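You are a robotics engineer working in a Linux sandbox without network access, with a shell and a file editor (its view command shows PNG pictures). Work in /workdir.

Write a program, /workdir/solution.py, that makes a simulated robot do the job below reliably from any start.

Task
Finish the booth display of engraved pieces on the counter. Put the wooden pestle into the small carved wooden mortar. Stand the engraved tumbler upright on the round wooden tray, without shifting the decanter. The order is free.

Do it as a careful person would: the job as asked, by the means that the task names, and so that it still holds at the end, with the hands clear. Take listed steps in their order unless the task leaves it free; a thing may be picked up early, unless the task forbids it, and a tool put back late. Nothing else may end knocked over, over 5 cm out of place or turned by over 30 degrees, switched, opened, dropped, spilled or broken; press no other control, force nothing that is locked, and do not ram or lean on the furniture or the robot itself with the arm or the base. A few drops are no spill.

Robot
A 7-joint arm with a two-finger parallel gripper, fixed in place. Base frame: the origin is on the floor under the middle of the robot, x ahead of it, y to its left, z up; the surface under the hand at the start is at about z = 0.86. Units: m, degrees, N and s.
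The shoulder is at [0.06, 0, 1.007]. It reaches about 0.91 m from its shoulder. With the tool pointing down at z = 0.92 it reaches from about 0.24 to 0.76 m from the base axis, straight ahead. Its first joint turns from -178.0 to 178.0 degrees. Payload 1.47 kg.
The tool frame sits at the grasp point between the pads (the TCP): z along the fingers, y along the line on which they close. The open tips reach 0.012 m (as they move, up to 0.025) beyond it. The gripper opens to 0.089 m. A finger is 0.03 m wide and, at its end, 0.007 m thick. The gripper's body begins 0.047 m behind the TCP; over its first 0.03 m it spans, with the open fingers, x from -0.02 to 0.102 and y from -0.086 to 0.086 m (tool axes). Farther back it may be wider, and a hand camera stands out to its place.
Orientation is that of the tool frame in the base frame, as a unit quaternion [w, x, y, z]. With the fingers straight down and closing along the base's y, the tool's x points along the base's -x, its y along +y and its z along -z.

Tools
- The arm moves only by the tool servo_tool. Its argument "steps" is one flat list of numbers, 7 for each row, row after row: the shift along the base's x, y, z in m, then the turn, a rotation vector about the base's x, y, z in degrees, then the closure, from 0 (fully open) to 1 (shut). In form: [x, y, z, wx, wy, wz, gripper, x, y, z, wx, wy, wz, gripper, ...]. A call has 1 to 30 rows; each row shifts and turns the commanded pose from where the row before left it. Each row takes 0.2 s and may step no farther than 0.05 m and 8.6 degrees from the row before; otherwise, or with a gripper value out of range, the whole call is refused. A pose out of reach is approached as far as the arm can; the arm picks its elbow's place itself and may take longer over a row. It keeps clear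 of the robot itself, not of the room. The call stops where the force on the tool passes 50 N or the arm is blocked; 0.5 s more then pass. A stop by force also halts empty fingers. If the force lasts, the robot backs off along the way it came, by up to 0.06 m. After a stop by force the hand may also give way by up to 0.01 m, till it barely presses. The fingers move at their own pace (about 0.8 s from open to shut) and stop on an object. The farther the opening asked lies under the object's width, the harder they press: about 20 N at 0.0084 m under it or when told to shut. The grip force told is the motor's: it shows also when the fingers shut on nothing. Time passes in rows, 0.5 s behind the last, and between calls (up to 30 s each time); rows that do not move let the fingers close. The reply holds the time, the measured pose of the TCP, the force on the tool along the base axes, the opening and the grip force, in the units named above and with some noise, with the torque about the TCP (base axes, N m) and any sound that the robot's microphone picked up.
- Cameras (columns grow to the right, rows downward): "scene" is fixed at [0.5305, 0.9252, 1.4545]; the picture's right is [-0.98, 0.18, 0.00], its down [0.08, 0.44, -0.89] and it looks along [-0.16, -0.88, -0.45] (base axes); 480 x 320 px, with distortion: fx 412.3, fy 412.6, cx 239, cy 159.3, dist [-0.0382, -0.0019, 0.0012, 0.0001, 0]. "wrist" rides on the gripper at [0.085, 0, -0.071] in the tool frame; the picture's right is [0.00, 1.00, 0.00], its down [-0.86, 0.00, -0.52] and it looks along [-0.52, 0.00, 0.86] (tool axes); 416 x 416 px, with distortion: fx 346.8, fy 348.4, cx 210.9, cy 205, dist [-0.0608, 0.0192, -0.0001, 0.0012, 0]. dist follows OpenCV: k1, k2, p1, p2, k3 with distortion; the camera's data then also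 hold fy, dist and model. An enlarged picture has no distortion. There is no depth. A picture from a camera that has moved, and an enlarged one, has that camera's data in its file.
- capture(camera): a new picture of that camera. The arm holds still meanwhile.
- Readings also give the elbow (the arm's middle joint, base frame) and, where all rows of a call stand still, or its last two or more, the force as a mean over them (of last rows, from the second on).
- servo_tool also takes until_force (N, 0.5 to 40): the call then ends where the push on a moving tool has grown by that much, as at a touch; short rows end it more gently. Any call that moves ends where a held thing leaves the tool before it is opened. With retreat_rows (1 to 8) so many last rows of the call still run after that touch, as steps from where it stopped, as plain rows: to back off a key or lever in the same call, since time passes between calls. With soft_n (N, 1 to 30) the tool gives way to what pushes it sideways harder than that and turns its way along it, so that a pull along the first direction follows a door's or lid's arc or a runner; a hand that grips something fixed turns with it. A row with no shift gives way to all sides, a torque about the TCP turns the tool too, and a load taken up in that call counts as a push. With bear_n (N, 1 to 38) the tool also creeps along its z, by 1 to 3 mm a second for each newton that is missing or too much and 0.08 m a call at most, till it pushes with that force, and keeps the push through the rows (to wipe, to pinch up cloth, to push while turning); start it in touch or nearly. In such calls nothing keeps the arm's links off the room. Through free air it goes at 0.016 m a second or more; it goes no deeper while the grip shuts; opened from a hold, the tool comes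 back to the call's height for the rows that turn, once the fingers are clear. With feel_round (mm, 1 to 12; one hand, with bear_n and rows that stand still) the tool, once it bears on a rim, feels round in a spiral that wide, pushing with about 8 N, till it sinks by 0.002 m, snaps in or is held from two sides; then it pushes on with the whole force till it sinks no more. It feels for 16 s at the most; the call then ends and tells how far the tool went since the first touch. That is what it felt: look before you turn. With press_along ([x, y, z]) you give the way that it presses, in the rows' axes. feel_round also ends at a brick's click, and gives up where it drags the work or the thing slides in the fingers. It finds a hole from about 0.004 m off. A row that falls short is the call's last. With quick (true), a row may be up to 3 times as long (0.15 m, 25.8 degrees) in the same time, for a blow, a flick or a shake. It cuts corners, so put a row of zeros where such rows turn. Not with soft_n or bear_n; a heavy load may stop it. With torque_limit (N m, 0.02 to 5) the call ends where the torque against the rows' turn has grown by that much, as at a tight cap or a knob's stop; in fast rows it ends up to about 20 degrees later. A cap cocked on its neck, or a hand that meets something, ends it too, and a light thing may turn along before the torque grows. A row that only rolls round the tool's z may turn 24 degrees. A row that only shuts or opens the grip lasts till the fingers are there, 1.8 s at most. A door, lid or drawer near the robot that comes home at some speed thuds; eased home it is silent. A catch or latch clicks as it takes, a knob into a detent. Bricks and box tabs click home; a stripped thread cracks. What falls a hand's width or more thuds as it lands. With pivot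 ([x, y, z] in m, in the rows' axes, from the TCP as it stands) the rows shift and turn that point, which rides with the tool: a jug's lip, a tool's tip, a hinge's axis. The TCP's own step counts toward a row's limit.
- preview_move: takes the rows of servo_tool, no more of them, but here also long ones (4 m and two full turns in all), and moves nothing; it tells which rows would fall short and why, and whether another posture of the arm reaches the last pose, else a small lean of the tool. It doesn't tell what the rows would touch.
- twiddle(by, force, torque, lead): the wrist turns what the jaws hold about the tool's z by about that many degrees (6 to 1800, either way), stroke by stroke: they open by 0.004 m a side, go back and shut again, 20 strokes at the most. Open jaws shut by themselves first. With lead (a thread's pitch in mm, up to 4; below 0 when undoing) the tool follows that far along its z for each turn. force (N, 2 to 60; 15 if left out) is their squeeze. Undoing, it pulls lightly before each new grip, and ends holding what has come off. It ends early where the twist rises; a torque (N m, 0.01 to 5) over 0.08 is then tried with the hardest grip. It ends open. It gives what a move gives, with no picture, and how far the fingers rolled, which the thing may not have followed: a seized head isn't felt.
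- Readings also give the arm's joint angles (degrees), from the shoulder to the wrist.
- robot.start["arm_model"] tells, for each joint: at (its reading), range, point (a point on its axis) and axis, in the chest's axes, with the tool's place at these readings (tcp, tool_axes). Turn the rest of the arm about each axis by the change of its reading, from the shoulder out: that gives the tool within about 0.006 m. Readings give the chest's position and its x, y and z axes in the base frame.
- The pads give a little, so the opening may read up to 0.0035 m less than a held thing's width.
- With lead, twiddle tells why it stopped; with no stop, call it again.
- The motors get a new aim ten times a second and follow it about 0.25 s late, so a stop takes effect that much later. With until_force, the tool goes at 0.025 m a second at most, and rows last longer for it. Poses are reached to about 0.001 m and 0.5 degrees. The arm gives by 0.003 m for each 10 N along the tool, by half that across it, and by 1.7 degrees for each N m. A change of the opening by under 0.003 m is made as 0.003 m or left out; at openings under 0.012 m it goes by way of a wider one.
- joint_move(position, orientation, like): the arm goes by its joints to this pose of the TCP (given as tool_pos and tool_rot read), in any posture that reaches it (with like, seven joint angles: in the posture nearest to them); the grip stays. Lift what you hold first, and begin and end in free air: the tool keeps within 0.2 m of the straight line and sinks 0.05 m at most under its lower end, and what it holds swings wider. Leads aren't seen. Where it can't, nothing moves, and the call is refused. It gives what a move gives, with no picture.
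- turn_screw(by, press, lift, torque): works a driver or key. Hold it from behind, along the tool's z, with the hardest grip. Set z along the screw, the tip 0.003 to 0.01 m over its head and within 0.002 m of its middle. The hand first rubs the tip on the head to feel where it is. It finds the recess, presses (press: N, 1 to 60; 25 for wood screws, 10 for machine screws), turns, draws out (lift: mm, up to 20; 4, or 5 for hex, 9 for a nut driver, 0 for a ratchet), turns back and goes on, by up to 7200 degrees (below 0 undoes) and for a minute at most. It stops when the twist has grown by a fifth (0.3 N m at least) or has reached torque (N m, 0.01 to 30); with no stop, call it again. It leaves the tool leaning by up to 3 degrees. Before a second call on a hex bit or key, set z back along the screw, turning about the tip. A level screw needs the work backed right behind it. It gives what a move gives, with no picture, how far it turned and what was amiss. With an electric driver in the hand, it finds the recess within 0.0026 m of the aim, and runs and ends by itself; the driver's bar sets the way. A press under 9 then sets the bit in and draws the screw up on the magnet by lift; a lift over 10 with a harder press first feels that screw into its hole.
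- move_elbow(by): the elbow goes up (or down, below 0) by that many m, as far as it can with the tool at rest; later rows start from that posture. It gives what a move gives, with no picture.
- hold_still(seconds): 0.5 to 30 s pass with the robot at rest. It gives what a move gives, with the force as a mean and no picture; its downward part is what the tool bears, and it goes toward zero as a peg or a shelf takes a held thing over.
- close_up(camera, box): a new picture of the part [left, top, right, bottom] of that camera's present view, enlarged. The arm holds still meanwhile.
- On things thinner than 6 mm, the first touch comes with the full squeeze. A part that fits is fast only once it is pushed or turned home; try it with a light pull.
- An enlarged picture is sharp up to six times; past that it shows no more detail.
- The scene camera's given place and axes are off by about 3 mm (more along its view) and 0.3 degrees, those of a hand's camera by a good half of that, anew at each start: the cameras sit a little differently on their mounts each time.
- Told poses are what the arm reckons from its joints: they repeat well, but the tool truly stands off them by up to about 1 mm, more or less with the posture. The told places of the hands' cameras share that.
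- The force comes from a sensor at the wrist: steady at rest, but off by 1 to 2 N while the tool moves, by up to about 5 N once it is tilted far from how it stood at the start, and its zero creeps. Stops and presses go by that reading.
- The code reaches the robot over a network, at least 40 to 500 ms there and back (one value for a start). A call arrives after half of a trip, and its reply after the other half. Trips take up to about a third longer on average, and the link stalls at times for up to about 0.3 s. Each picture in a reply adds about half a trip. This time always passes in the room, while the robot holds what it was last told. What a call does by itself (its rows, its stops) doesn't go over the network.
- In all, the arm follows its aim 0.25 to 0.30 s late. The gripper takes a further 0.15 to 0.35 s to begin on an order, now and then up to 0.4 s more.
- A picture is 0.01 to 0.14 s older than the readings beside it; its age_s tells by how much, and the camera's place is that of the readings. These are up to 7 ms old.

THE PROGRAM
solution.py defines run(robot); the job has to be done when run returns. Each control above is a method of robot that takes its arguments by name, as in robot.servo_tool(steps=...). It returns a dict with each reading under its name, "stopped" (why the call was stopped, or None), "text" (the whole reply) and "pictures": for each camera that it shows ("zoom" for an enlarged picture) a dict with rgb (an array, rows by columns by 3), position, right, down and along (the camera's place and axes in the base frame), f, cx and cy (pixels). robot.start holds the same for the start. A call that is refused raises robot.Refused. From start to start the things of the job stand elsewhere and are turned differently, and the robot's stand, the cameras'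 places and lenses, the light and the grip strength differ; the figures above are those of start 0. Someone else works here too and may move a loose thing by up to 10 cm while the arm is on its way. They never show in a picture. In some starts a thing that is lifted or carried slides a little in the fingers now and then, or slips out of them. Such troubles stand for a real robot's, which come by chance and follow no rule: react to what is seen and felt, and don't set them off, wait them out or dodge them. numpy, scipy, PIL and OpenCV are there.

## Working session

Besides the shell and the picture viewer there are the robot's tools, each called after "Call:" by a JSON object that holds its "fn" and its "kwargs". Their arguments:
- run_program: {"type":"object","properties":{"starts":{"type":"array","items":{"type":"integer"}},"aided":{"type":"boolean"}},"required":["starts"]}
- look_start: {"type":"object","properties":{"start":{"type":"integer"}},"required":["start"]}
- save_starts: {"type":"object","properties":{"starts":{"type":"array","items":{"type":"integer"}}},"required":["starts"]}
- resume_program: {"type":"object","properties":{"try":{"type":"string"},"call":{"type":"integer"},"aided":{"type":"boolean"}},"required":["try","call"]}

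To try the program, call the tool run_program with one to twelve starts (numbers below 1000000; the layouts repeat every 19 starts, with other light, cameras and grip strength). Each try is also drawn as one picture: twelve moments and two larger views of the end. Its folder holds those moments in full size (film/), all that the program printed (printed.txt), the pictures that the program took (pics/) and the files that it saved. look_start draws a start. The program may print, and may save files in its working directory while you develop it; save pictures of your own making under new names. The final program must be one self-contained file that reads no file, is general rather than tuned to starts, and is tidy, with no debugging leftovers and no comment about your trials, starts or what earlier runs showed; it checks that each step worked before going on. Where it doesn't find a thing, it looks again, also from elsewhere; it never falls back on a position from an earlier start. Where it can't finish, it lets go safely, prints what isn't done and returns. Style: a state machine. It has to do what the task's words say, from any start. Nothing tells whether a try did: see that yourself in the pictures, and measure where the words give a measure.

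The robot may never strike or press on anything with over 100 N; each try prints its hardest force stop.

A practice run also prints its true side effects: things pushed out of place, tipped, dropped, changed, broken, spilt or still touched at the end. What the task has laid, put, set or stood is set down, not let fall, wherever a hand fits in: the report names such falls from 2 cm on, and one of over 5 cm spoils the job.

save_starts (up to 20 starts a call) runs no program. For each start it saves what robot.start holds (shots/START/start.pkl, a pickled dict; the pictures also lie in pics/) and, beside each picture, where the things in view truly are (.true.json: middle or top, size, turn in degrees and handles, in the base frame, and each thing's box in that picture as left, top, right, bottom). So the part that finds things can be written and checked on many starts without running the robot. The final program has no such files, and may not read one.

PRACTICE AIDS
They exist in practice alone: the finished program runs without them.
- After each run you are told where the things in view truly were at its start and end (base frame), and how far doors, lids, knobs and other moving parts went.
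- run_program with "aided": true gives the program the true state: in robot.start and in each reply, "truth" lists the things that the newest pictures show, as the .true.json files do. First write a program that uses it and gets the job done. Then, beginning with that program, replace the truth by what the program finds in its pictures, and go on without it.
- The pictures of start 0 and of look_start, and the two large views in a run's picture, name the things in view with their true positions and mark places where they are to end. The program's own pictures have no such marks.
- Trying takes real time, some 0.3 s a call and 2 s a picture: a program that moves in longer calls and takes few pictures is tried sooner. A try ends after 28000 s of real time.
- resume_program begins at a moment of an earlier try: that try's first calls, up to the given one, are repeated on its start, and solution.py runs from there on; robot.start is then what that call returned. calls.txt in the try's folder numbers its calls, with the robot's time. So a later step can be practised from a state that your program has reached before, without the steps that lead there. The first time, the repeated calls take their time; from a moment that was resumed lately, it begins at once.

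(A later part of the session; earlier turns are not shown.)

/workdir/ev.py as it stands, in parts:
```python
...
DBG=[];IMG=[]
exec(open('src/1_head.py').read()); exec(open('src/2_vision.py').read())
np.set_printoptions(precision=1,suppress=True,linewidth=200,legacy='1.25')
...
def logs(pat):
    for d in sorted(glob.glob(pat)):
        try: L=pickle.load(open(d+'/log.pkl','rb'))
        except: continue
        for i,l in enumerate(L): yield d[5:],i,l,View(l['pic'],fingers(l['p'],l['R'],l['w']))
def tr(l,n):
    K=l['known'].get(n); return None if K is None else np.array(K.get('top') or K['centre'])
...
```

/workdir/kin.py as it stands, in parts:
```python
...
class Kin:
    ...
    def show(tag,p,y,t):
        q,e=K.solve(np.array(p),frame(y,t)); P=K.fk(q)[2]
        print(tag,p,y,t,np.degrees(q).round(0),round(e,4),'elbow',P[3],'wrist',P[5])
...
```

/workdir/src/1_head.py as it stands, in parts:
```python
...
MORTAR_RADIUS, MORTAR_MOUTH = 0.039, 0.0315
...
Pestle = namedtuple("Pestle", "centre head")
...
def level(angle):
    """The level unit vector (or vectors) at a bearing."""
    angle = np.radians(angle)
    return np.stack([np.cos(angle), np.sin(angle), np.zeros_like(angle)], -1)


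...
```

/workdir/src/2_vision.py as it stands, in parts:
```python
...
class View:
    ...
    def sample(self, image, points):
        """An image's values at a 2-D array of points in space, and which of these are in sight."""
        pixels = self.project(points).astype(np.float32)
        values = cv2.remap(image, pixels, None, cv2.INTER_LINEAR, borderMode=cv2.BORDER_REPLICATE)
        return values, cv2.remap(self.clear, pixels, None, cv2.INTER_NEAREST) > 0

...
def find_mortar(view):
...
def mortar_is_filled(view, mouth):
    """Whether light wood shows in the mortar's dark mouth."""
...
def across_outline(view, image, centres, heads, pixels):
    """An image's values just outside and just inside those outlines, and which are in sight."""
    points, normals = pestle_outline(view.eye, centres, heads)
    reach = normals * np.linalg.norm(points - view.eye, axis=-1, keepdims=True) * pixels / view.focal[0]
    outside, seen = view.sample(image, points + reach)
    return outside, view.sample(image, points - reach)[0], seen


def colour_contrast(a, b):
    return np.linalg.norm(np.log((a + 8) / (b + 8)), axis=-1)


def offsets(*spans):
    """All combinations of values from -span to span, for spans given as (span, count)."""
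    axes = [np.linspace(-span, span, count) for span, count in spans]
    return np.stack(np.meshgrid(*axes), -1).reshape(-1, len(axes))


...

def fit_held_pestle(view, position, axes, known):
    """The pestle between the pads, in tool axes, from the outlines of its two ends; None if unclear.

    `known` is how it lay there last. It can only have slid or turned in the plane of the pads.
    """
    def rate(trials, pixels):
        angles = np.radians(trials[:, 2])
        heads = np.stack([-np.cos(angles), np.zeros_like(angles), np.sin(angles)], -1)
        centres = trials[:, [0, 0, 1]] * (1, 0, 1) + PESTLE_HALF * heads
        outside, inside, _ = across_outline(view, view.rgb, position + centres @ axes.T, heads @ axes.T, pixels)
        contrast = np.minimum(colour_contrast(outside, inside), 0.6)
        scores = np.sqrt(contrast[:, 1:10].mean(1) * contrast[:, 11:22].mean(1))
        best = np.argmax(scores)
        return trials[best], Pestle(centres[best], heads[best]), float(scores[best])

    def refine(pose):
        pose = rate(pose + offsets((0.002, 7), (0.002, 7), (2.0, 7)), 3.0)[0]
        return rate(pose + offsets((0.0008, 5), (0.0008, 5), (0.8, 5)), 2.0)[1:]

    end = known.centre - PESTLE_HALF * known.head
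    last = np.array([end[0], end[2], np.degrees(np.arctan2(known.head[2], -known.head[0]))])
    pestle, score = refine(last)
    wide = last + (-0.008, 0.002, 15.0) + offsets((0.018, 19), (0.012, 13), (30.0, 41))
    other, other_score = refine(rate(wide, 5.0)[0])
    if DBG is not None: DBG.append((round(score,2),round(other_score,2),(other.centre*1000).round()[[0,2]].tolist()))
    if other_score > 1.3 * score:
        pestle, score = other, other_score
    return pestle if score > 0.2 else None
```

```bash
cd /workdir && for s in 0 8 3; do grep STATES runs/008_start$s/out.txt; done; grep -v '^   ->' runs/008_start0/out.txt | cut -c1-170 | sed -n 22,175p
```

```text
STATES T.begin T.choose_spot T.approach T.hover T.grip T.carry T.set_down T.release T.inspect T.hover T.grip T.carry T.set_down T.release T.inspect P.begin P.inspect P.approach P.choose_grasp P.hover P.grip P.carry P.face_mortar P.insert P.release P.inspect T.begin T.choose_spot T.approach P.begin P.inspect
STATES T.begin T.choose_spot T.approach T.hover T.grip T.carry T.set_down T.release T.inspect T.hover T.grip T.carry T.set_down T.release T.inspect P.begin P.inspect P.approach P.choose_grasp P.hover P.approach P.choose_grasp P.hover P.approach P.choose_grasp P.hover P.approach P.choose_grasp P.hover P.approach P.choose_grasp P.hover P.approach P.choose_grasp P.hover P.approach P.choose_grasp P.hover P.approach P.choose_grasp P.hover P.approach P.choose_grasp P.hover P.approach P.choose_grasp P.hover P.grip P.carry P.face_mortar P.insert P.release P.inspect T.begin T.choose_spot T.approach P.begin P.inspect
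STATES T.begin T.choose_spot T.approach T.hover T.grip T.carry T.set_down T.release T.inspect P.begin P.inspect P.approach P.choose_grasp P.hover P.grip P.carry P.face_mortar P.insert P.face_mortar P.insert P.face_mortar P.insert P.face_mortar P.insert P.face_mortar P.insert P.face_mortar P.insert P.face_mortar P.insert P.face_mortar P.insert P.face_mortar P.insert P.face_mortar P.insert P.let_go P.lay_back T.begin T.choose_spot T.approach P.begin P.inspect P.approach P.choose_grasp P.hover P.approach P.choose_grasp P.hover P.grip P.carry P.face_mortar P.insert P.release P.inspect P.approach P.approach P.let_go
    look 6
      dbg [0.66, (0.99, 167.7)]
T.choose_spot
    23.4 [0.5497, -0.0708, 1.1999] -8 55 F [-0.4, -0.1, -0.6] w 0.0888 0.1 [-24 -31  14 134  20  22 -15] 
    look 7
      dbg [0.69, (0.97, 168.4), (0.025, 682)]
T.approach
    27.9 [0.3181, 0.1002, 1.1409] 95 35 F [0.0, -0.2, 0.3] w 0.0888 0.1 [ 21 -43 -19 130  22  90 -88] 
    28.9 [0.3191, 0.1, 1.1197] 96 35 F [0.3, -0.4, 0.4] w 0.0888 0.1 [ 21 -42 -19 132  22  88 -90] 
    look 8
T.hover
    30.9 [0.3175, 0.0997, 0.9941] 96 35 F [0.1, -0.2, 0.4] w 0.0888 0.0 [  19  -43  -21  152   22   72 -100] 
    look 9
T.grip
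    34.7 [0.3173, 0.0999, 0.9345] 96 35 F [0.2, -0.3, 0.4] w 0.0888 0.1 [  20  -39  -23  159   23   62 -106] 
    look 10
      dbg [[0.98, 0.69, 0.65, 0.61, 0.4]]
    37.0 [0.3173, 0.0999, 0.9349] 96 35 F [0.2, -0.3, 0.4] w 0.072 19.8 [  20  -39  -23  159   23   62 -106] 
    look 11
      dbg [[0.89, 0.78, 0.65, 0.38, 0.42]]
T.carry
    38.6 [0.3172, 0.1001, 0.9345] 96 35 F [-0.5, -0.7, 0.4] w 0.072 20.0 [  20  -39  -23  159   23   62 -106] stopped in row 2: the force on the tool changed by as much a
    look 12
      dbg [[1.0, 0.69, 0.63, 0.38, 0.4]]
    40.3 [0.3166, 0.0996, 0.9373] 96 35 F [0.2, -0.4, -2.7] w 0.072 19.7 [  20  -39  -23  159   23   63 -106] stopped in row 3: the force on the tool changed by as much a
    look 13
      dbg [[1.0, 0.7, 0.62, 0.39, 0.41]]
    42.2 [0.3175, 0.0999, 0.9526] 96 35 F [0.2, -0.2, -2.6] w 0.072 19.7 [  20  -40  -23  157   23   65 -104] 
    look 14
      dbg [[0.88, 0.77, 0.63, 0.4, 0.41]]
    43.9 [0.3209, 0.0985, 0.9527] 95 35 F [0.0, -0.2, -2.5] w 0.0716 19.6 [  19  -40  -22  157   23   64 -103] stopped in row 3: the force on the tool changed by as much 
    look 15
      dbg [[0.98, 0.92, 0.69, 0.63, 0.4]]
    47.2 [0.3648, 0.0756, 0.9565] 81 35 F [-0.1, -0.4, -2.9] w 0.0716 18.5 [ 17 -37 -23 156  26  58 -98] 
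    look 16
      dbg [[1.0, 0.95, 0.71, 0.61, 0.4]]
    50.6 [0.41, 0.0528, 0.9582] 69 35 F [0.4, -0.3, -2.7] w 0.0716 19.0 [ 16 -31 -23 152  29  50 -92] 
    look 17
      dbg [[1.0, 0.95, 0.69, 0.4, 0.43]]
    54.0 [0.454, 0.0306, 0.9571] 57 35 F [-0.2, -0.3, -3.1] w 0.0716 18.9 [ 15 -25 -23 149  33  42 -87] 
    look 18
      dbg [[0.97, 0.98, 0.73, 0.63, 0.49]]
    57.4 [0.499, 0.0075, 0.9617] 41 35 F [0.1, -0.3, -2.9] w 0.0716 18.8 [ 14 -20 -20 146  36  33 -74] 
    look 19
      dbg [[0.97, 0.98, 0.79, 0.65, 0.45]]
    60.8 [0.5439, -0.0148, 0.9756] 22 35 F [0.0, -0.2, -3.2] w 0.0716 19.3 [  9 -14 -13 142  32  23 -53] 
    look 20
      dbg [[1.0, 1.0, 1.0, 0.58, 0.52]]
T.set_down
    64.8 [0.5435, -0.0143, 0.9518] 22 35 F [0.0, -0.2, -2.3] w 0.0716 18.6 [ 11 -12 -14 144  37  19 -58] stopped in row 14: the force on the tool changed by as much as wa
T.release
    66.5 [0.5435, -0.0143, 0.9518] 22 35 F [0.0, -0.2, -0.1] w 0.0888 0.0 [ 11 -12 -14 144  37  19 -58] 
    67.9 [0.5434, -0.0153, 1.0061] 22 35 F [0.3, -0.2, -0.1] w 0.0888 0.0 [  6 -17 -11 140  26  27 -47] 
T.inspect
    look 21
T.hover
    69.2 [0.5442, -0.0146, 0.9938] 22 35 F [-0.3, -0.4, -0.2] w 0.0888 0.1 [  7 -16 -12 141  28  26 -49] 
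    look 22
T.grip
    72.7 [0.5445, -0.0162, 0.9342] 22 35 F [0.1, 0.0, -0.2] w 0.0888 0.0 [ 14 -10 -16 144  43  16 -63] 
    look 23
      dbg [[1.0, 0.75, 0.5, 0.39, 0.27]]
    75.8 [0.5447, -0.016, 0.9337] 22 35 F [0.1, -0.1, 0.1] w 0.0716 19.6 [ 14  -9 -16 144  43  16 -64] 
    look 24
      dbg [[1.0, 0.73, 0.54, 0.51, 0.38]]
T.carry
    77.4 [0.5442, -0.016, 0.9336] 22 35 F [-0.9, -0.4, -0.1] w 0.0716 20.1 [ 14 -10 -16 144  43  16 -64] stopped in row 2: the force on the tool changed by as much as was
    look 25
      dbg [[1.0, 0.72, 0.55, 0.47, 0.36]]
    79.2 [0.5441, -0.0154, 0.9374] 22 35 F [0.1, -0.1, -3.6] w 0.0716 19.4 [ 13 -10 -16 144  41  17 -61] stopped in row 3: the force on the tool changed by as much as was
    look 26
      dbg [[1.0, 0.71, 0.58, 0.5, 0.36]]
    81.5 [0.5441, -0.0163, 0.9666] 22 35 F [0.1, -0.3, -3.2] w 0.0716 20.0 [ 10 -14 -14 143  34  21 -54] 
    look 27
      dbg [[1.0, 0.71, 0.6, 0.59, 0.5]]
    85.0 [0.5896, -0.0384, 0.9664] 3 35 F [0.0, -0.1, -3.2] w 0.0716 20.0 [  1  -5  -5 138  16  12 -21] 
    look 28
      dbg [[1.0, 0.65, 0.52, 0.43, 0.24]]
    88.4 [0.6341, -0.0608, 0.9667] -6 35 F [-0.2, 0.0, -3.5] w 0.0716 20.1 [ -1   3  -5 129   1  13  -1] 
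    look 29
      dbg [[1.0, 0.69, 0.56, 0.37, 0.38]]
    91.8 [0.6792, -0.0826, 0.9666] -7 35 F [-0.3, 0.2, -3.6] w 0.0716 20.2 [ -3  11  -5 118   4  16  -3] 
    look 30
      dbg [[1.0, 0.68, 0.44, 0.26, 0.28]]
    93.7 [0.6929, -0.0907, 0.9663] -8 35 F [-0.3, 0.1, -3.4] w 0.0716 19.7 [ -3  14  -5 115   3  16  -2] 
    look 31
      dbg [[1.0, 0.58, 0.43, 0.26, 0.27]]
T.set_down
    98.0 [0.6933, -0.0909, 0.9409] -8 35 F [-0.1, 0.1, -2.3] w 0.0716 19.1 [ -3  16  -5 117   4  12  -3] stopped in row 16: the force on the tool changed by as much as wa
T.release
    100.0 [0.6923, -0.0905, 0.9409] -8 35 F [-0.1, 0.1, -0.2] w 0.0884 0.1 [ -3  16  -5 117   4  12  -3] 
    101.6 [0.6921, -0.091, 1.0181] -8 35 F [-0.1, -0.1, -0.2] w 0.0884 0.1 [ -2  10  -6 112   1  24  -1] 
T.inspect
    look 32
P.begin
P.inspect
    103.2 [0.6922, -0.091, 1.0398] -8 35 F [-0.1, 0.2, -0.5] w 0.0884 0.0 [ -2   8  -6 109   2  27  -1] 
    104.7 [0.6041, -0.0775, 1.1387] -8 35 F [0.1, 0.4, -1.0] w 0.0884 0.1 [ -2 -11  -6 115  -2  41   2] 
    106.9 [0.5118, 0.1616, 1.1513] 20 55 F [-0.3, -0.1, -0.2] w 0.0884 0.1 [ 17 -32   3 144   6  14  -4] 
    look 33
      dbg [(1.0, 31.7), 0.0]
P.approach
    109.5 [0.3047, 0.291, 1.2002] 50 20 F [0.0, -0.1, 0.2] w 0.0884 0.1 [ 48 -31   1 114   1  77   0] 
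    110.6 [0.2878, 0.269, 1.1495] 50 20 F [0.2, 0.1, 0.0] w 0.0884 0.0 [ 48 -39   1 127   1  72  -1] 
    look 34
      dbg [0.58, 1.0, [(0.233, 0.26), (0.226, 0.05)]]
P.choose_grasp
    preview every row is in reach
    116.4 [0.2442, 0.2689, 1.029] 180 -25 F [-0.1, 0.1, 0.1] w 0.0575 0.2 [ 76 -39  -4 145 -28  69 -98] 
P.hover
    look 35
      dbg [0.35]
    121.1 [0.2442, 0.2692, 0.9402] 180 -25 F [-0.2, -0.1, 0.0] w 0.0575 0.0 [ 75 -35  -6 156 -34  54 -91] 
    look 36
      dbg [0.36]
P.grip
    124.6 [0.2447, 0.2688, 0.8896] 180 -25 F [-0.1, 0.0, 0.1] w 0.0575 0.1 [ 72 -29  -6 161 -38  44 -86] 
    126.8 [0.2447, 0.2691, 0.89] 180 -25 F [0.0, 0.2, 0.4] w 0.0231 20.3 [ 72 -29  -6 161 -38  44 -86] 
P.carry
    128.1 [0.2434, 0.2704, 0.9205] 179 -25 F [-0.2, 0.0, -0.3] w 0.0231 20.2 [ 74 -32  -5 158 -35  50 -88] 
    133.8 [0.4679, 0.1672, 0.9473] 32 -6 F [-0.1, 0.2, -0.3] w 0.0231 19.6 [ 43   1 -21 118   0  67  -9] 
    135.0 [0.4836, 0.152, 0.9505] 20 -5 F [0.2, 0.0, 0.0] w 0.0231 19.7 [ 42   1 -22 117   0  67   0] 
P.face_mortar
    137.8 [0.5493, 0.1767, 1.0845] 20 42 F [0.0, 0.3, -0.5] w 0.0231 20.1 [ 41 -20 -21 135 -17  22  12] 
    look 37
      dbg [(0.48, 0.47, [-43.0, 43.0])]
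    look 38
      dbg [(1.0, 31.6)]
P.insert
    140.9 [0.5771, 0.1853, 1.0814] 20 75 F [-0.4, 0.2, -0.6] w 0.0231 19.5 [-17  -6  34 149  -5 -39   7] 
    144.2 [0.6344, 0.2065, 1.0817] 20 75 F [-0.4, 0.1, -0.6] w 0.0231 19.9 [-14   6  36 136   6 -36  -8] 
    149.9 [0.6415, 0.2082, 0.9953] 20 75 F [0.0, 0.0, 0.3] w 0.0229 19.5 [-11  23  36 136   8 -51 -18] stopped in row 25: the force on the tool changed by as much as was 
P.release
    151.9 [0.6414, 0.2082, 0.9954] 20 75 F [-0.4, 0.0, -0.3] w 0.0443 0.0 [-11  23  36 136   8 -51 -18] 
    153.8 [0.5654, 0.1814, 1.0248] 20 75 F [-0.2, 0.2, -0.5] w 0.0443 0.1 [-18   4  39 153   3 -51  -4] 
P.inspect
    155.5 [0.5652, 0.1811, 1.0403] 20 75 F [-0.3, -0.1, -0.6] w 0.0888 0.0 [-19   0  38 153   0 -48   0] 
    157.2 [0.512, 0.1626, 1.149] 20 55 F [-0.2, 0.3, -0.3] w 0.0888 0.1 [ 47 -35 -26 141 -41  19  30] 
    look 39
      dbg [(1.0, 31.9), 0.31]
T.begin
T.choose_spot
    159.9 [0.5496, -0.0707, 1.2008] -8 55 F [-0.6, -0.3, -0.6] w 0.0888 0.1 [ 30 -36 -32 131 -43  29  31] 
    look 40
      dbg [0.72, (0.96, 168.2), (0.025, 1697)]
T.approach
    161.8 [0.5953, -0.0773, 1.1203] -8 50 F [-0.2, 0.3, -0.5] w 0.0888 0.0 [ 35 -23 -42 131 -42  20  30] 
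    look 41
P.begin
P.inspect
    163.2 [0.5953, -0.0755, 1.1402] -8 50 F [-0.3, 0.2, -0.2] w 0.0888 0.1 [ 36 -24 -41 129 -40  23  29] 
    165.3 [0.511, 0.1612, 1.1505] 20 55 F [-0.1, 0.3, 0.1] w 0.0888 0.1 [ 47 -36 -26 141 -42  20  31] 
    look 42
      dbg [(1.0, 31.9), 0.32]
```

```bash
cd /workdir && grep -v '^   ->' runs/008_start8/out.txt | cut -c1-170 | awk '/P.approach/{f=1} f{print; n++} n>32{exit}'; echo; cat runs/008_start3/out.txt | cut -c1-330 | awk '/P.face_mortar/{f=1} f{print; n++} n>28{exit}'; echo ...; grep -v '^   ->' runs/008_start3/out.txt | cut -c1-170 | tac | awk '/^P.face_mortar/{print; exit} {print}' | tac | head -30
```

```text
P.approach
    89.7 [0.2075, 0.5296, 1.15] 75 55 F [-0.4, -0.2, 0.3] w 0.089 0.1 [ 44 -20  30 131  34  14 -26] 
    91.8 [0.0503, 0.3793, 1.2001] 91 20 F [0.2, -0.2, -0.1] w 0.089 0.0 [ 49 -37  25 113  21  81 -18] 
    93.4 [0.05, 0.3802, 1.2001] 91 20 F [-0.3, -0.5, 0.2] w 0.089 0.1 [ 88 -31   2 114   1  77  -1] 
    94.5 [0.0482, 0.4321, 1.1493] 92 20 F [0.3, -0.3, 0.6] w 0.089 0.1 [ 88 -24   3 116   2  67  -2] 
    look 32
      dbg [0.49, 1.0, [(0.209, 0.31), (0.205, 0.03)]]
P.choose_grasp
    preview every row is in reach
    99.9 [0.0161, 0.4021, 1.0303] 225 -25 F [-0.7, -0.1, 0.0] w 0.0579 0.0 [ 105  -24    1  135  -25   59 -107] 
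P.hover
    look 33
      dbg [0.14, 0.14, 1.0, [(0.227, 0.33), (0.222, 0.02)]]
P.approach
    101.1 [0.0165, 0.4021, 1.0399] 225 -25 F [0.0, 0.1, -0.1] w 0.0579 0.1 [ 108  -24    0  134  -25   61 -107] 
    106.0 [0.0491, 0.3802, 1.1993] 92 20 F [-0.1, -0.5, -0.2] w 0.0579 0.1 [ 85 -31   4 114   3  77  -3] 
    107.1 [0.0491, 0.3794, 1.2003] 92 20 F [-0.3, 0.0, -0.3] w 0.0579 0.0 [ 98 -31  -4 114  -3  78   2] 
    108.1 [0.048, 0.4332, 1.1501] 92 20 F [0.2, -0.3, -0.2] w 0.0579 0.1 [ 99 -24  -6 116  -3  67   2] 
    look 34
      dbg [0.5, 1.0, [(0.206, 0.27), (0.198, 0.03)]]
P.choose_grasp
    preview every row is in reach
    113.6 [0.0154, 0.402, 1.0303] 225 -25 F [-0.5, -0.3, -0.1] w 0.0579 0.1 [ 116  -24   -8  135  -30   61 -104] 
P.hover
    look 35
      dbg [0.13, 0.13, 1.0, [(0.225, 0.33), (0.221, 0.02)]]
P.approach
    114.7 [0.0169, 0.4024, 1.0403] 225 -25 F [0.1, -0.6, 0.3] w 0.0579 0.1 [ 116  -25   -8  134  -29   62 -104] 
    119.6 [0.0487, 0.3797, 1.1988] 92 20 F [0.0, -0.2, -0.4] w 0.0579 0.0 [ 96 -31  -3 114  -2  78   2] 
    120.5 [0.0487, 0.3797, 1.2001] 92 20 F [0.0, -0.2, -0.1] w 0.0579 0.1 [ 98 -31  -4 114  -3  77   3] 
    121.5 [0.0481, 0.4327, 1.1501] 92 20 F [0.0, -0.3, 0.4] w 0.0579 0.1 [ 98 -24  -5 116  -2  67   2] 
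    look 36
      dbg [0.53, 1.0, [(0.206, 0.29), (0.2, 0.04)]]

P.face_mortar
    114.5 [0.6845, 0.2292, 1.0841] 20 42 F [0.1, -0.1, 0.3] w 0.0232 28.5 [ 45  11 -26 104  10  25  -6] 
    look 28
      dbg [(0.25, 0.34, [-54.0, 43.0])]
    look 29
      dbg [(0.34, 0.35, [-55.0, 56.0])]
    look 30
      dbg [(1.0, 31.0)]
   -> {'tumbler': array([ 0.7905, -0.1432,  0.968 ]), 'tray': array([ 0.8458, -0.1513,  0.872 ]), 'pestle': (array([0.385, 0.222, 0.872]), 0), 'mortar': array([0.8079, 0.2735, 0.964 ])} Pestle(centre=array([-0.0563,  0.    ,  0.0459]), head=array([-0.8191,  0.    ,  0.5736]))
P.insert
    117.3 [0.7202, 0.2416, 1.1112] 20 65 F [0.4, -0.5, 0.4] w 0.0232 28.1 [ 22  14   3 108  32  -9 -30] 
    120.4 [0.7772, 0.2614, 1.1098] 20 65 F [0.2, -0.2, 0.8] w 0.0232 28.1 [ 28  26  -6  93  30  -4 -26] 
    126.1 [0.7838, 0.2651, 1.012] 20 65 F [0.1, -0.1, 0.3] w 0.0232 27.9 [ 14  35  13  96  26 -17 -29] 
    127.0 [0.7846, 0.263, 1.009] 20 65 F [0.4, -0.3, 0.7] w 0.0232 27.7 [ 14  35  13  96  25 -18 -30] 
    128.9 [0.7844, 0.2629, 1.1106] 20 65 F [0.3, -0.3, 0.5] w 0.0232 27.4 [ 27  27  -5  91  28  -3 -25] 
    130.4 [0.7273, 0.242, 1.1099] 20 65 F [0.3, -0.5, 0.4] w 0.0232 28.0 [ 22  16   3 107  30  -9 -28] 
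   -> {'tumbler': array([ 0.7905, -0.1432,  0.968 ]), 'tray': array([ 0.8458, -0.1513,  0.872 ]), 'pestle': (array([0.385, 0.222, 0.872]), 0), 'mortar': array([0.8079, 0.2735, 0.964 ])} Pestle(centre=array([-0.0563,  0.    ,  0.0459]), head=array([-0.8191,  0.    ,  0.5736]))
P.face_mortar
    132.1 [0.6863, 0.2289, 1.0854] 20 42 F [0.4, -0.2, 0.5] w 0.0232 28.1 [ 48  11 -29 104  11  24  -7] 
    look 31
      dbg [(0.33, 0.33, [-59.0, 60.0])]
    look 32
      dbg [(1.0, 30.9)]
   -> {'tumbler': array([ 0.7905, -0.1432,  0.968 ]), 'tray': array([ 0.8458, -0.1513,  0.872 ]), 'pestle': (array([0.385, 0.222, 0.872]), 0), 'mortar': array([0.8082, 0.2735, 0.964 ])} Pestle(centre=array([-0.0562,  0.    ,  0.046 ]), head=array([-0.8151,  0.    ,  0.5793]))
P.insert
    134.4 [0.7206, 0.2414, 1.1105] 20 64 F [0.4, -0.2, 0.6] w 0.0232 28.0 [ 22  14   4 108  37  -8 -35] 
    138.1 [0.7776, 0.2628, 1.1107] 20 65 F [0.4, -0.2, 0.5] w 0.0232 28.3 [ 32  26 -10  92  38  -3 -32] 
    143.9 [0.7854, 0.2645, 1.0124] 20 65 F [0.2, -0.4, 0.4] w 0.0232 27.7 [ 14  36  15  94  33 -17 -37] 
    144.8 [0.784, 0.265, 1.0103] 20 65 F [0.3, -0.2, 0.7] w 0.0232 27.4 [ 14  36  15  95  33 -18 -37] 
...
P.face_mortar
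    379.0 [0.6871, 0.2277, 1.0851] 20 43 F [0.3, -0.4, 0.0] w 0.0232 28.5 [ 42  10 -23 105   9  23  -6] 
    look 57
      dbg [(0.27, 0.37, [-46.0, 37.0])]
    look 58
      dbg [(0.37, 0.34, [-38.0, 29.0])]
    look 59
      dbg [(1.0, 30.9)]
P.insert
    382.0 [0.7254, 0.2437, 1.0973] 20 64 F [0.6, 0.1, 0.5] w 0.0232 27.9 [ 21  16   3 108  28  -9 -26] 
    385.1 [0.7819, 0.265, 1.0994] 20 64 F [0.6, -0.2, 1.0] w 0.0232 28.1 [ 29  27  -7  92  25  -2 -21] 
    390.8 [0.7887, 0.2669, 1.0012] 20 64 F [0.5, 0.1, 0.4] w 0.0232 28.1 [ 18  36   8  94  22 -15 -24] 
    391.9 [0.7891, 0.2666, 1.0009] 20 63 F [0.8, -0.1, 1.7] w 0.0232 27.5 [ 17  36   8  94  22 -16 -24] stopped in row 1: the force on the tool changed by as much as was 
P.release
    393.6 [0.7888, 0.2673, 1.0008] 20 63 F [0.5, -0.3, 1.0] w 0.0448 0.0 [ 17  36   8  94  22 -15 -24] 
    395.5 [0.7132, 0.2403, 1.0305] 20 64 F [0.6, -0.4, 0.7] w 0.0448 0.1 [ 11  20  14 115  20 -20 -22] 
P.inspect
    396.9 [0.7136, 0.2402, 1.0406] 20 63 F [0.6, 0.0, 0.8] w 0.0888 0.0 [ 12  19  14 115  21 -18 -22] 
    398.4 [0.6489, 0.2147, 1.1487] 20 55 F [0.7, 0.3, 0.4] w 0.0888 0.0 [ 48  -3 -28 118  -5  10   4] 
    look 60
      dbg [(0.91, 31.2), 0.06]
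P.approach
    399.7 [0.5769, 0.189, 1.1489] 20 55 F [0.2, 0.1, 0.9] w 0.0888 0.1 [ 43 -19 -23 132 -25  12  18] 
    401.6 [0.3754, 0.2107, 1.2006] 34 20 F [0.4, 0.4, 0.4] w 0.0888 0.0 [ 55 -32 -13 113 -10  78   9] 
    402.8 [0.3763, 0.2117, 1.2002] 34 20 F [0.3, -0.1, 0.5] w 0.0888 0.1 [ 41 -31  -5 113  -4  78   3] 
    404.0 [0.3847, 0.2179, 1.1498] 34 20 F [0.1, -0.2, 0.6] w 0.0888 0.0 [ 41 -32  -5 122  -4  69   3] 
    look 61
      dbg [0.51]
    405.8 [0.3849, 0.2181, 1.2409] 34 20 F [0.1, 0.0, 0.5] w 0.0888 0.0 [ 40 -26  -4 103  -3  83   2] 
    look 62
```

```bash
cd /workdir && cat > show.py <<'E'
import sys,pickle,cv2,numpy as np
# show.py scale ncols run:idx,idx ...
sc=float(sys.argv[1]); nc=int(sys.argv[2]); ims=[]
for a in sys.argv[3:]:
    d,ids=a.split(':'); L=pickle.load(open(f'runs/{d}/log.pkl','rb'))
    for i in ids.split(','):
        im=cv2.resize(np.ascontiguousarray(np.asarray(L[int(i)]['pic']['rgb'],np.uint8)[...,::-1]),None,fx=sc,fy=sc,interpolation=cv2.INTER_AREA if sc<1 else cv2.INTER_CUBIC)
        cv2.putText(im,d.split('start')[1]+':'+i+' '+L[int(i)]['tag'],(3,14),0,0.5,(255,255,255),2); ims.append(im)
while len(ims)%nc: ims.append(ims[0]*0)
cv2.imwrite('v/a.png',np.vstack([np.hstack(ims[i:i+nc]) for i in range(0,len(ims),nc)]))
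E
python3 show.py 1 4 008_start8:33 008_start3:27,28,57,60 008_start0:14,17,20; grep -B12 -m1 'P.face_mortar' runs/008_start3/out.txt | cut -c1-330
```

```text
    look 27
      dbg [0.35]
   -> {'tumbler': array([ 0.7905, -0.1432,  0.968 ]), 'tray': array([ 0.8458, -0.1513,  0.872 ]), 'pestle': (array([0.385, 0.222, 0.872]), 0), 'mortar': array([0.8076, 0.2736, 0.964 ])} 
P.grip
    101.9 [0.3416, 0.2221, 0.8904] 180 -25 F [0.3, 0.0, 0.7] w 0.0576 0.0 [  61  -26  -18  160  -46   35 -100] 
    103.8 [0.3416, 0.2218, 0.8908] 180 -25 F [-0.1, -0.2, 1.0] w 0.0232 28.1 [  61  -26  -18  160  -46   35 -100] 
   -> {'tumbler': array([ 0.7905, -0.1432,  0.968 ]), 'tray': array([ 0.8458, -0.1513,  0.872 ]), 'pestle': (array([0.385, 0.222, 0.872]), 0), 'mortar': array([0.8076, 0.2736, 0.964 ])} Pestle(centre=array([-0.0313,  0.0001,  0.0354]), head=array([-0.9058,  0.0011,  0.4237]))
P.carry
    104.9 [0.3404, 0.2219, 0.9195] 180 -25 F [0.2, -0.1, -0.1] w 0.0232 28.2 [  63  -31  -17  158  -42   42 -103] 
    110.5 [0.4729, 0.1625, 0.9473] 32 -6 F [-0.2, 0.0, -0.1] w 0.0232 28.1 [ 43   1 -21 118  -1  67 -10] 
    111.6 [0.4827, 0.1543, 0.9509] 20 -5 F [0.1, -0.1, -0.2] w 0.0232 27.9 [ 42   1 -22 118   1  66  -1] 
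   -> {'tumbler': array([ 0.7905, -0.1432,  0.968 ]), 'tray': array([ 0.8458, -0.1513,  0.872 ]), 'pestle': (array([0.385, 0.222, 0.872]), 0), 'mortar': array([0.8076, 0.2736, 0.964 ])} Pestle(centre=array([-0.0313,  0.0001,  0.0354]), head=array([-0.9058,  0.0011,  0.4237]))
P.face_mortar
```

View /workdir/v/a.png

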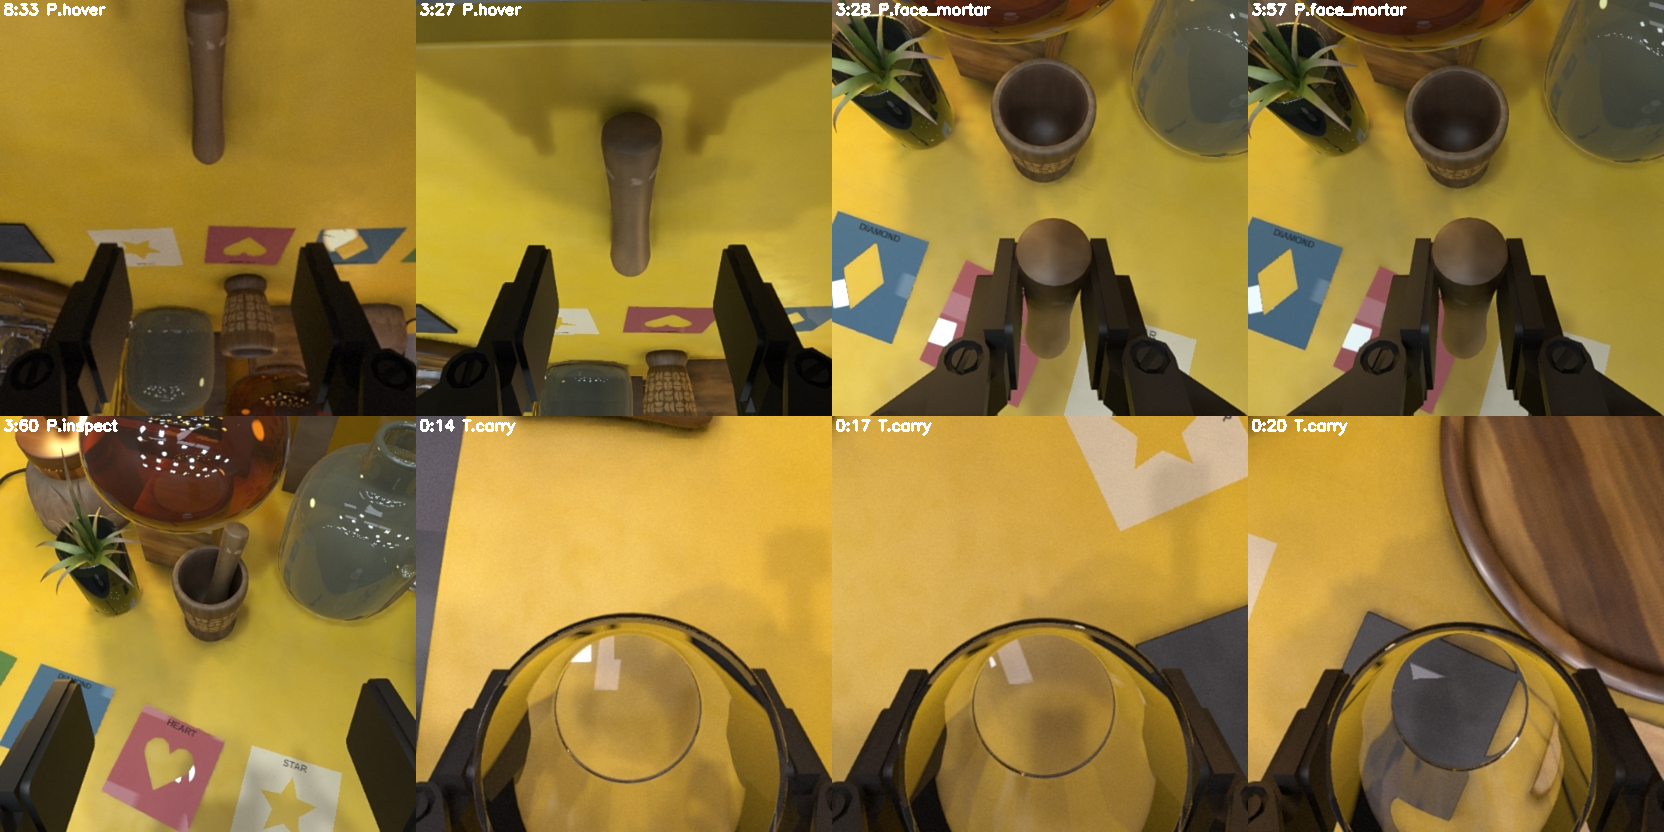

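```bash
cd /workdir && python3 - <<'E'
s=open('src/2_vision.py').read()
s=s[:s.index('def fit_held_pestle(')]+'''def fit_held_pestle(view, position, axes, known):
    """The pestle between the pads, in tool axes, from the outlines of its two ends; None if unclear.

    `known` is how it lay there last; it is taken to have slid or turned no more than the picture demands.
    """
    grip = known.centre - (known.centre @ known.head) * known.head
    slant, beneath = np.arctan2(known.head[2], -known.head[0]), known.head[::-1] * (1, 0, -1)

    def best_of(changes, pixels):
        """Changes are rows of: slide along the axis, slide across it, turn (degrees), shift sideways."""
        angles = slant + np.radians(changes[:, 2])
        heads = np.stack([-np.cos(angles), np.zeros_like(angles), np.sin(angles)], -1)
        centres = (grip + changes[:, 1:2] * beneath + changes[:, 3:] * (0, 1, 0)
                   + (known.centre @ known.head + changes[:, :1]) * heads)
        outside, inside, _ = across_outline(view, view.rgb, position + centres @ axes.T, heads @ axes.T, pixels)
        contrast = np.minimum(colour_contrast(outside, inside), 0.6)
        scores = np.sqrt(contrast[:, 1:10].mean(1) * contrast[:, 11:22].mean(1))
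        scores *= 1 - np.abs(changes) @ (3.0, 10.0, 0.003, 0.0)
        best = np.argmax(scores)
        return changes[best], Pestle(centres[best], heads[best]), float(scores[best])

    def refine(change):
        change = best_of(change + offsets((0.006, 9), (0.002, 5), (3.0, 9), (0.003, 7)), 3.0)[0]
        return best_of(change + offsets((0.002, 5), (0.001, 5), (1.0, 7), (0.0006, 5)), 2.0)

    near = refine(np.zeros(4))
    wide = (0.008, 0.004, 15.0, near[0][3]) + offsets((0.02, 15), (0.01, 9), (30.0, 41), (0.0, 1))
    _, pestle, score = max(near, refine(best_of(wide, 5.0)[0]), key=lambda fit: fit[2])
    if DBG is not None: DBG.append((round(near[2],2),round(score,2),(_*(1000,1000,1,1000)).round(1).tolist()))
    return pestle if score > 0.2 else None

'''
open('src/2_vision.py','w').write(s)
E
cat > ev3.py <<'E'
exec(open('ev.py').read().split("if __name__")[0])
K=Pestle(np.array([-0.032,0,0.035]),np.array([-np.cos(np.radians(25)),0,np.sin(np.radians(25))]))
for d,i,l,V in logs(sys.argv[1]):
    tag=l['tag']; DBG.clear()
    if tag in('pes_held','mortar_held','P.face_mortar','P.carry','P.grip') and l['w']>0.015:
        r=fit_held_pestle(V,l['p'],l['R'],K)
        T=tr(l,'wooden pestle')
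        tilt=np.degrees(np.arcsin(l['R'][2,0]))
        print(d[4:],i,tag,round(tilt),None if r is None else ((r.centre+0.061*r.head-K.centre-0.061*K.head)*1000),None if T is None else ((T-l['p'])@l['R']-K.centre)*1000,DBG)
E
python3 ev3.py 'runs/00[678]*' | awk '$4>30 || $4<-20'
```

```text
start16 26 mortar_held 45 [ -6.7   0.  -18.4] [-0.7 -0.6 -9.8] [(0.33, 0.52, [-0.1, -1.0, -10.2, 0.0])]
start16 27 mortar_held 75 [ -7.9   0.  -19.6] [-1.7 -0.4 -9.1] [(0.28, 0.51, [0.9, -0.5, -11.2, 0.0])]
start7 26 mortar_held 45 [ -3.2  -1.  -16.7] [-1.  -0.3 -9.4] [(0.32, 0.52, [-2.9, -0.5, -9.0, -1.0])]
start7 27 mortar_held 75 [ -5.5  -0.3 -16.7] [-1.7  0.8 -9.6] [(0.32, 0.55, [-0.6, -0.0, -9.7, -0.3])]
start1 24 pes_held -25 [-1.  0. -2.] [-0.8  0.3 -0.3] [(0.47, 0.47, [0.1, 0.5, -1.5, 0.0])]
start1 25 pes_held -25 [-2.   0.7 -2.1] [-0.8  0.1 -1. ] [(0.59, 0.59, [1.0, 0.0, -1.5, 0.7])]
start1 27 mortar_held 42 [-3.   0.7  0.7] [-1.2  0.2 -0.3] [(0.59, 0.59, [3.0, 0.0, -0.3, 0.7])]
start1 28 mortar_held 75 [20.4  1.4 28.6] [-0.9  0.2 -0.8] [(0.37, 0.38, [-0.7, 0.5, 19.1, 1.4])]
start11 24 pes_held -25 [ 9.   0.7 -2.7] [1.1 0.7 0.3] [(0.44, 0.45, [-9.3, -0.0, 0.8, 0.7])]
start11 25 pes_held -25 [ 8.   1.  -2.5] [0.6 0.9 1.1] [(0.57, 0.57, [-8.3, -0.0, 0.7, 1.0])]
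start11 27 mortar_held 42 [3.8 0.4 0.9] [ 1.2 -0.3  0.1] [(0.58, 0.59, [-3.1, 0.5, 1.1, 0.4])]
start11 28 mortar_held 75 [ 0.6  0.  -2.2] [ 1.  -0.6  1. ] [(0.49, 0.49, [-1.5, 0.5, -1.2, 0.0])]
start13 24 pes_held -25 [ 4.5  1.  -1.6] [0.4 0.6 0.1] [(0.45, 0.45, [-4.8, 0.5, 0.0, 1.0])]
start13 25 pes_held -25 [ 4.4  1.7 -1.4] [ 0.1  0.4 -0.3] [(0.57, 0.57, [-4.6, -0.0, 0.3, 1.7])]
start13 27 mortar_held 42 [ 1.6  1.3 -0.7] [ 1.2  1.1 -0.2] [(0.58, 0.58, [-1.7, -0.0, 0.0, 1.3])]
start13 28 mortar_held 75 [29.8  0.7 30.9] [0.1 0.9 0.1] [(0.32, 0.35, [-6.5, 3.0, 22.5, 0.7])]
start2 26 pes_held -25 [ 2.1 -1.6 -0.2] [ 0.  -0.7 -0.1] [(0.5, 0.5, [-2.0, 0.0, 0.4, -1.6])]
start2 27 pes_held -25 [ 1.2 -1.3  0.1] [ 0.1 -0.   0.4] [(0.58, 0.58, [-1.1, 0.0, 0.3, -1.3])]
start2 29 mortar_held 42 [1.4 0.7 2.9] [-0.1 -0.1 -0.4] [(0.6, 0.6, [0.0, 0.0, 1.8, 0.7])]
start2 30 mortar_held 75 [0.8 0.  0.5] [-0.1 -0.1  1.4] [(0.39, 0.39, [-0.5, -1.0, 1.0, 0.0])]
start4 24 pes_held -25 [ 4.1 -0.7  0.6] [-0.5  0.3  0.4] [(0.5, 0.5, [-3.4, 1.5, 0.4, -0.7])]
start4 25 pes_held -25 [ 5.9 -0.4 -0.7] [-0.5  0.  -0.2] [(0.55, 0.55, [-5.6, -0.0, 1.1, -0.4])]
start4 27 mortar_held 42 [ 4.4 -2.7  3. ] [ 0.3  0.4 -0.4] [(0.59, 0.59, [-2.6, -0.0, 2.6, -2.7])]
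start4 28 mortar_held 75 [ 0.5 -2.   1.1] [-0.9  0.4  0.1] [(0.45, 0.45, [0.0, 0.0, 0.7, -2.0])]
start6 24 pes_held -25 [ 1.3 -0.3 -2.1] [-0.2 -0.4 -0.4] [(0.47, 0.47, [-2.0, 0.0, -0.8, -0.3])]
start6 25 pes_held -25 [-0.8  0.  -3.3] [ 0.2 -0.3 -1.5] [(0.57, 0.57, [-0.6, 0.0, -1.8, 0.0])]
start6 27 mortar_held 42 [-0.7 -1.   0.3] [-0.1  0.  -0.5] [(0.59, 0.59, [0.8, 0.0, 0.0, -1.0])]
start6 28 mortar_held 75 [22.  -2.3 31.8] [-1.  -1.1 -0.5] [(0.37, 0.38, [-0.1, 2.0, 20.2, -2.3])]
start8 26 pes_held -25 [ 3.1  1.  -1.6] [-1.   0.2 -0.2] [(0.45, 0.45, [-3.5, 0.5, -0.3, 1.0])]
start8 27 pes_held -25 [ 2.8  1.3 -1.3] [-0.3  0.5 -0.6] [(0.59, 0.59, [-3.1, -0.0, 0.0, 1.3])]
start8 29 mortar_held 42 [ 0.3 -1.3  0. ] [-1.5 -0.7  0.1] [(0.54, 0.54, [-0.2, -0.0, 0.1, -1.3])]
start8 30 mortar_held 75 [ 1.  -0.4 -2.6] [-1.2  0.7 -1. ] [(0.41, 0.41, [-2.0, -1.0, -0.5, -0.4])]
start9 24 pes_held -25 [ 2.3 -0.7 -1.1] [-0.1  0.5 -0.7] [(0.49, 0.49, [-2.5, 0.0, 0.0, -0.7])]
start9 25 pes_held -25 [ 1.  -1.7 -1.5] [ 0.4  0.2 -1.6] [(0.56, 0.56, [-1.5, 0.0, -0.5, -1.7])]
start9 27 mortar_held 42 [ 1.6 -0.6 -0.1] [-1.2  0.6 -1. ] [(0.6, 0.6, [-1.5, 0.0, 0.3, -0.6])]
start9 28 mortar_held 75 [ 1.  -0.7 -0.5] [-0.8  0.4 -1.6] [(0.41, 0.42, [-1.1, 0.0, 0.0, -0.7])]
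start0 37 P.face_mortar 42 [-2.7  1.3  1.3] None [(0.59, 0.59, [3.0, 0.0, 0.0, 1.3])]
start0 38 P.face_mortar 42 [-2.7  1.3  1.3] None [(0.59, 0.59, [3.0, 0.0, 0.0, 1.3])]
start3 28 P.face_mortar 42 [0.9 3.3 1.8] None [(0.53, 0.53, [-0.1, 0.0, 1.1, 3.3])]
start3 29 P.face_mortar 42 [0.7 3.6 1.4] None [(0.53, 0.53, [0.0, 0.0, 0.8, 3.6])]
start3 30 P.face_mortar 42 [0.7 3.6 1.4] None [(0.53, 0.53, [0.0, 0.0, 0.8, 3.6])]
start3 31 P.face_mortar 42 [0.7 4.2 1.3] None [(0.51, 0.53, [-0.1, 0.0, 0.8, 4.2])]
start3 32 P.face_mortar 42 [0.9 3.6 1.9] None [(0.53, 0.53, [0.0, 0.0, 1.2, 3.6])]
start3 33 P.face_mortar 42 [1.2 4.  1.1] None [(0.53, 0.55, [-0.6, 0.0, 0.8, 4.0])]
start3 34 P.face_mortar 42 [1.2 3.9 1.1] None [(0.54, 0.55, [-0.6, 0.0, 0.8, 3.9])]
start3 35 P.face_mortar 42 [0.9 3.3 1.9] None [(0.56, 0.56, [0.0, 0.0, 1.2, 3.3])]
start3 36 P.face_mortar 42 [0.9 3.6 1.8] None [(0.55, 0.55, [-0.1, 0.5, 0.8, 3.6])]
start3 37 P.face_mortar 42 [1.6 3.6 0.9] None [(0.56, 0.56, [-1.0, 0.0, 0.8, 3.6])]
start3 38 P.face_mortar 42 [1.4 3.6 1.6] None [(0.56, 0.56, [-0.6, 0.5, 0.8, 3.6])]
start3 39 P.face_mortar 42 [2.5 4.6 1.2] None [(0.48, 0.57, [-1.7, -0.0, 1.2, 4.6])]
start3 40 P.face_mortar 42 [2.5 3.9 1.2] None [(0.55, 0.56, [-1.7, -0.0, 1.2, 3.9])]
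start3 41 P.face_mortar 42 [2.3 3.6 1.1] None [(0.57, 0.57, [-1.6, 0.0, 1.1, 3.6])]
start3 42 P.face_mortar 42 [2.5 3.3 1.2] None [(0.57, 0.57, [-1.7, -0.0, 1.2, 3.3])]
start3 43 P.face_mortar 42 [3.2 3.9 1.5] None [(0.56, 0.57, [-2.2, -0.0, 1.5, 3.9])]
start3 44 P.face_mortar 42 [3.1 4.  1.4] None [(0.56, 0.56, [-2.2, 0.5, 1.2, 4.0])]
start3 45 P.face_mortar 42 [2.3 3.9 1.1] None [(0.55, 0.55, [-1.6, 0.0, 1.1, 3.9])]
start3 46 P.face_mortar 42 [1.2 3.6 1.5] None [(0.55, 0.55, [-0.5, 0.5, 0.8, 3.6])]
start3 47 P.face_mortar 42 [2.3 4.  0.9] None [(0.55, 0.55, [-1.7, 0.5, 0.8, 4.0])]
start3 48 P.face_mortar 42 [2.4 3.6 1. ] None [(0.55, 0.55, [-1.7, -0.0, 1.1, 3.6])]
start3 57 P.face_mortar 43 [1.2 3.  1.1] None [(0.52, 0.52, [-0.6, 0.0, 0.8, 3.0])]
start3 58 P.face_mortar 43 [0.2 3.  1.4] None [(0.52, 0.52, [0.4, 0.0, 0.8, 3.0])]
start3 59 P.face_mortar 43 [0.7 3.3 1.4] None [(0.52, 0.52, [0.0, 0.0, 0.8, 3.3])]
start8 53 P.face_mortar 42 [-3.2 -0.3  1.5] None [(0.56, 0.56, [3.5, 0.0, 0.0, -0.3])]
start8 54 P.face_mortar 42 [-3.2 -0.3  0.9] None [(0.55, 0.55, [3.3, -0.5, 0.0, -0.3])]
```

```bash
cd /workdir && cat > ev4.py <<'E'
exec(open('ev.py').read().split("if __name__")[0])
for d,i,l,V in logs(sys.argv[1]):
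    tag=l['tag']; DBG.clear()
    if tag in('mortar','pes_done','P.inspect'):
        m=find_mortar(V)
        if m is None: continue
        mortar_is_filled(V,m)
        rays=level(np.arange(0,360,5.0))[:,None]
        sh=V.sample(V.shade,m+rays*np.linspace(0.016,0.027,8)[:,None])[0].mean(1)
        from scipy.ndimage import uniform_filter1d as uf
        sh=uf(sh,3,mode='wrap')
        print(d[4:],i,tag,DBG[-1],[round(float((sh-np.maximum(np.roll(sh,k),np.roll(sh,-k))).max()),2) for k in (8,11,14)], round(float(np.abs(np.roll(sh,2)-np.roll(sh,-2)).max()),2))
E
python3 ev4.py 'runs/00[678]*'
```

```text
start16 18 mortar 0.0 [0.26, 0.27, 0.23] 0.26
start16 31 pes_done 0.38 [0.4, 0.56, 0.58] 0.44
start16 32 pes_done 0.28 [0.39, 0.67, 0.74] 0.57
start7 18 mortar 0.0 [0.64, 0.67, 0.58] 0.44
start7 31 pes_done 0.21 [0.59, 1.25, 1.27] 0.9
start7 32 pes_done 0.23 [0.74, 1.15, 1.21] 0.87
start1 19 mortar 0.0 [0.43, 0.46, 0.47] 0.33
start1 32 pes_done 0.32 [0.5, 0.93, 1.14] 0.74
start1 33 pes_done 0.35 [0.52, 0.71, 0.77] 0.49
start11 19 mortar 0.0 [0.36, 0.36, 0.34] 0.32
start11 32 pes_done 0.29 [0.53, 0.83, 1.08] 0.76
start11 33 pes_done 0.3 [0.43, 0.58, 0.54] 0.5
start13 19 mortar 0.0 [0.4, 0.41, 0.38] 0.36
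start13 32 pes_done 0.41 [0.5, 0.9, 1.11] 0.69
start13 33 pes_done 0.34 [0.62, 0.81, 0.83] 0.47
start2 21 mortar 0.0 [0.55, 0.57, 0.5] 0.42
start2 34 pes_done 0.38 [0.52, 0.75, 1.0] 0.6
start2 35 pes_done 0.28 [0.63, 0.86, 0.96] 0.74
start4 19 mortar 0.0 [0.49, 0.53, 0.48] 0.36
start4 32 pes_done 0.32 [0.58, 0.92, 1.11] 0.73
start4 33 pes_done 0.36 [0.67, 0.82, 0.8] 0.59
start6 19 mortar 0.0 [0.37, 0.37, 0.35] 0.28
start6 32 pes_done 0.38 [0.48, 0.91, 1.11] 0.77
start6 33 pes_done 0.35 [0.5, 0.66, 0.68] 0.65
start8 21 mortar 0.0 [0.38, 0.39, 0.32] 0.34
start8 34 pes_done 0.36 [0.55, 0.91, 1.16] 0.71
start8 35 pes_done 0.35 [0.58, 0.79, 0.81] 0.64
start9 19 mortar 0.0 [0.5, 0.51, 0.49] 0.37
start9 32 pes_done 0.36 [0.52, 0.93, 1.11] 0.7
start9 33 pes_done 0.33 [0.48, 0.67, 0.72] 0.46
start0 33 P.inspect 0.0 [0.49, 0.47, 0.43] 0.36
start0 39 P.inspect 0.31 [0.52, 0.71, 0.8] 0.57
start0 42 P.inspect 0.32 [0.52, 0.73, 0.84] 0.56
start3 24 P.inspect 0.0 [0.6, 0.61, 0.53] 0.41
start3 51 P.inspect 0.0 [0.61, 0.65, 0.55] 0.44
start3 60 P.inspect 0.06 [0.78, 0.67, 0.69] 0.76
start8 31 P.inspect 0.0 [0.54, 0.55, 0.46] 0.43
start8 55 P.inspect 0.3 [0.6, 0.92, 1.09] 0.63
start8 58 P.inspect 0.29 [0.59, 0.89, 1.06] 0.64
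```

```bash
cd /workdir && cat > ev4.py <<'E'
exec(open('ev.py').read().split("if __name__")[0])
for d,i,l,V in logs(sys.argv[1]):
    tag=l['tag']; DBG.clear()
    if tag in('mortar','pes_done','P.inspect'):
        m=find_mortar(V)
        if m is None: continue
        rays = level(np.arange(0, 360, 5.0))[:, None]
        rim = np.median(V.sample(V.bright, m + rays * (MORTAR_MOUTH + 0.0035))[0])
        radii = (MORTAR_MOUTH - 0.004) * np.sqrt(np.linspace(0.02, 1, 20))
        inside = V.sample(V.bright, m + rays * radii[:, None])[0]/rim
        print(d[4:],i,tag,(np.quantile(inside,(.5,.8,.9,.95,.98))*100).round().astype(int))
E
python3 ev4.py 'runs/00[678]*' | sort -k3,3 | awk '$3!="pes_done" || NR%4==0'
```

```text
start0 33 P.inspect [41 47 52 55 62]
start0 39 P.inspect [ 44 105 117 126 131]
start0 42 P.inspect [ 44 105 118 127 131]
start3 24 P.inspect [42 47 51 54 63]
start3 51 P.inspect [43 48 52 56 68]
start3 60 P.inspect [37 53 70 77 82]
start8 31 P.inspect [37 44 49 52 62]
start8 55 P.inspect [ 40 100 114 122 130]
start8 58 P.inspect [ 40 100 115 122 129]
start1 19 mortar [42 48 52 56 64]
start11 19 mortar [36 41 45 49 55]
start13 19 mortar [43 50 54 58 64]
start16 18 mortar [36 41 45 48 52]
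start2 21 mortar [42 49 54 58 62]
start4 19 mortar [40 48 52 56 63]
start6 19 mortar [42 47 51 55 60]
start7 18 mortar [41 49 53 57 65]
start8 21 mortar [37 43 47 51 55]
start9 19 mortar [42 47 52 55 65]
start1 32 pes_done [ 64  98 118 124 128]
start13 32 pes_done [ 65 102 119 125 131]
start2 34 pes_done [ 67 108 119 126 130]
start6 32 pes_done [ 65 102 119 125 130]
start8 34 pes_done [ 65  96 117 124 129]
```

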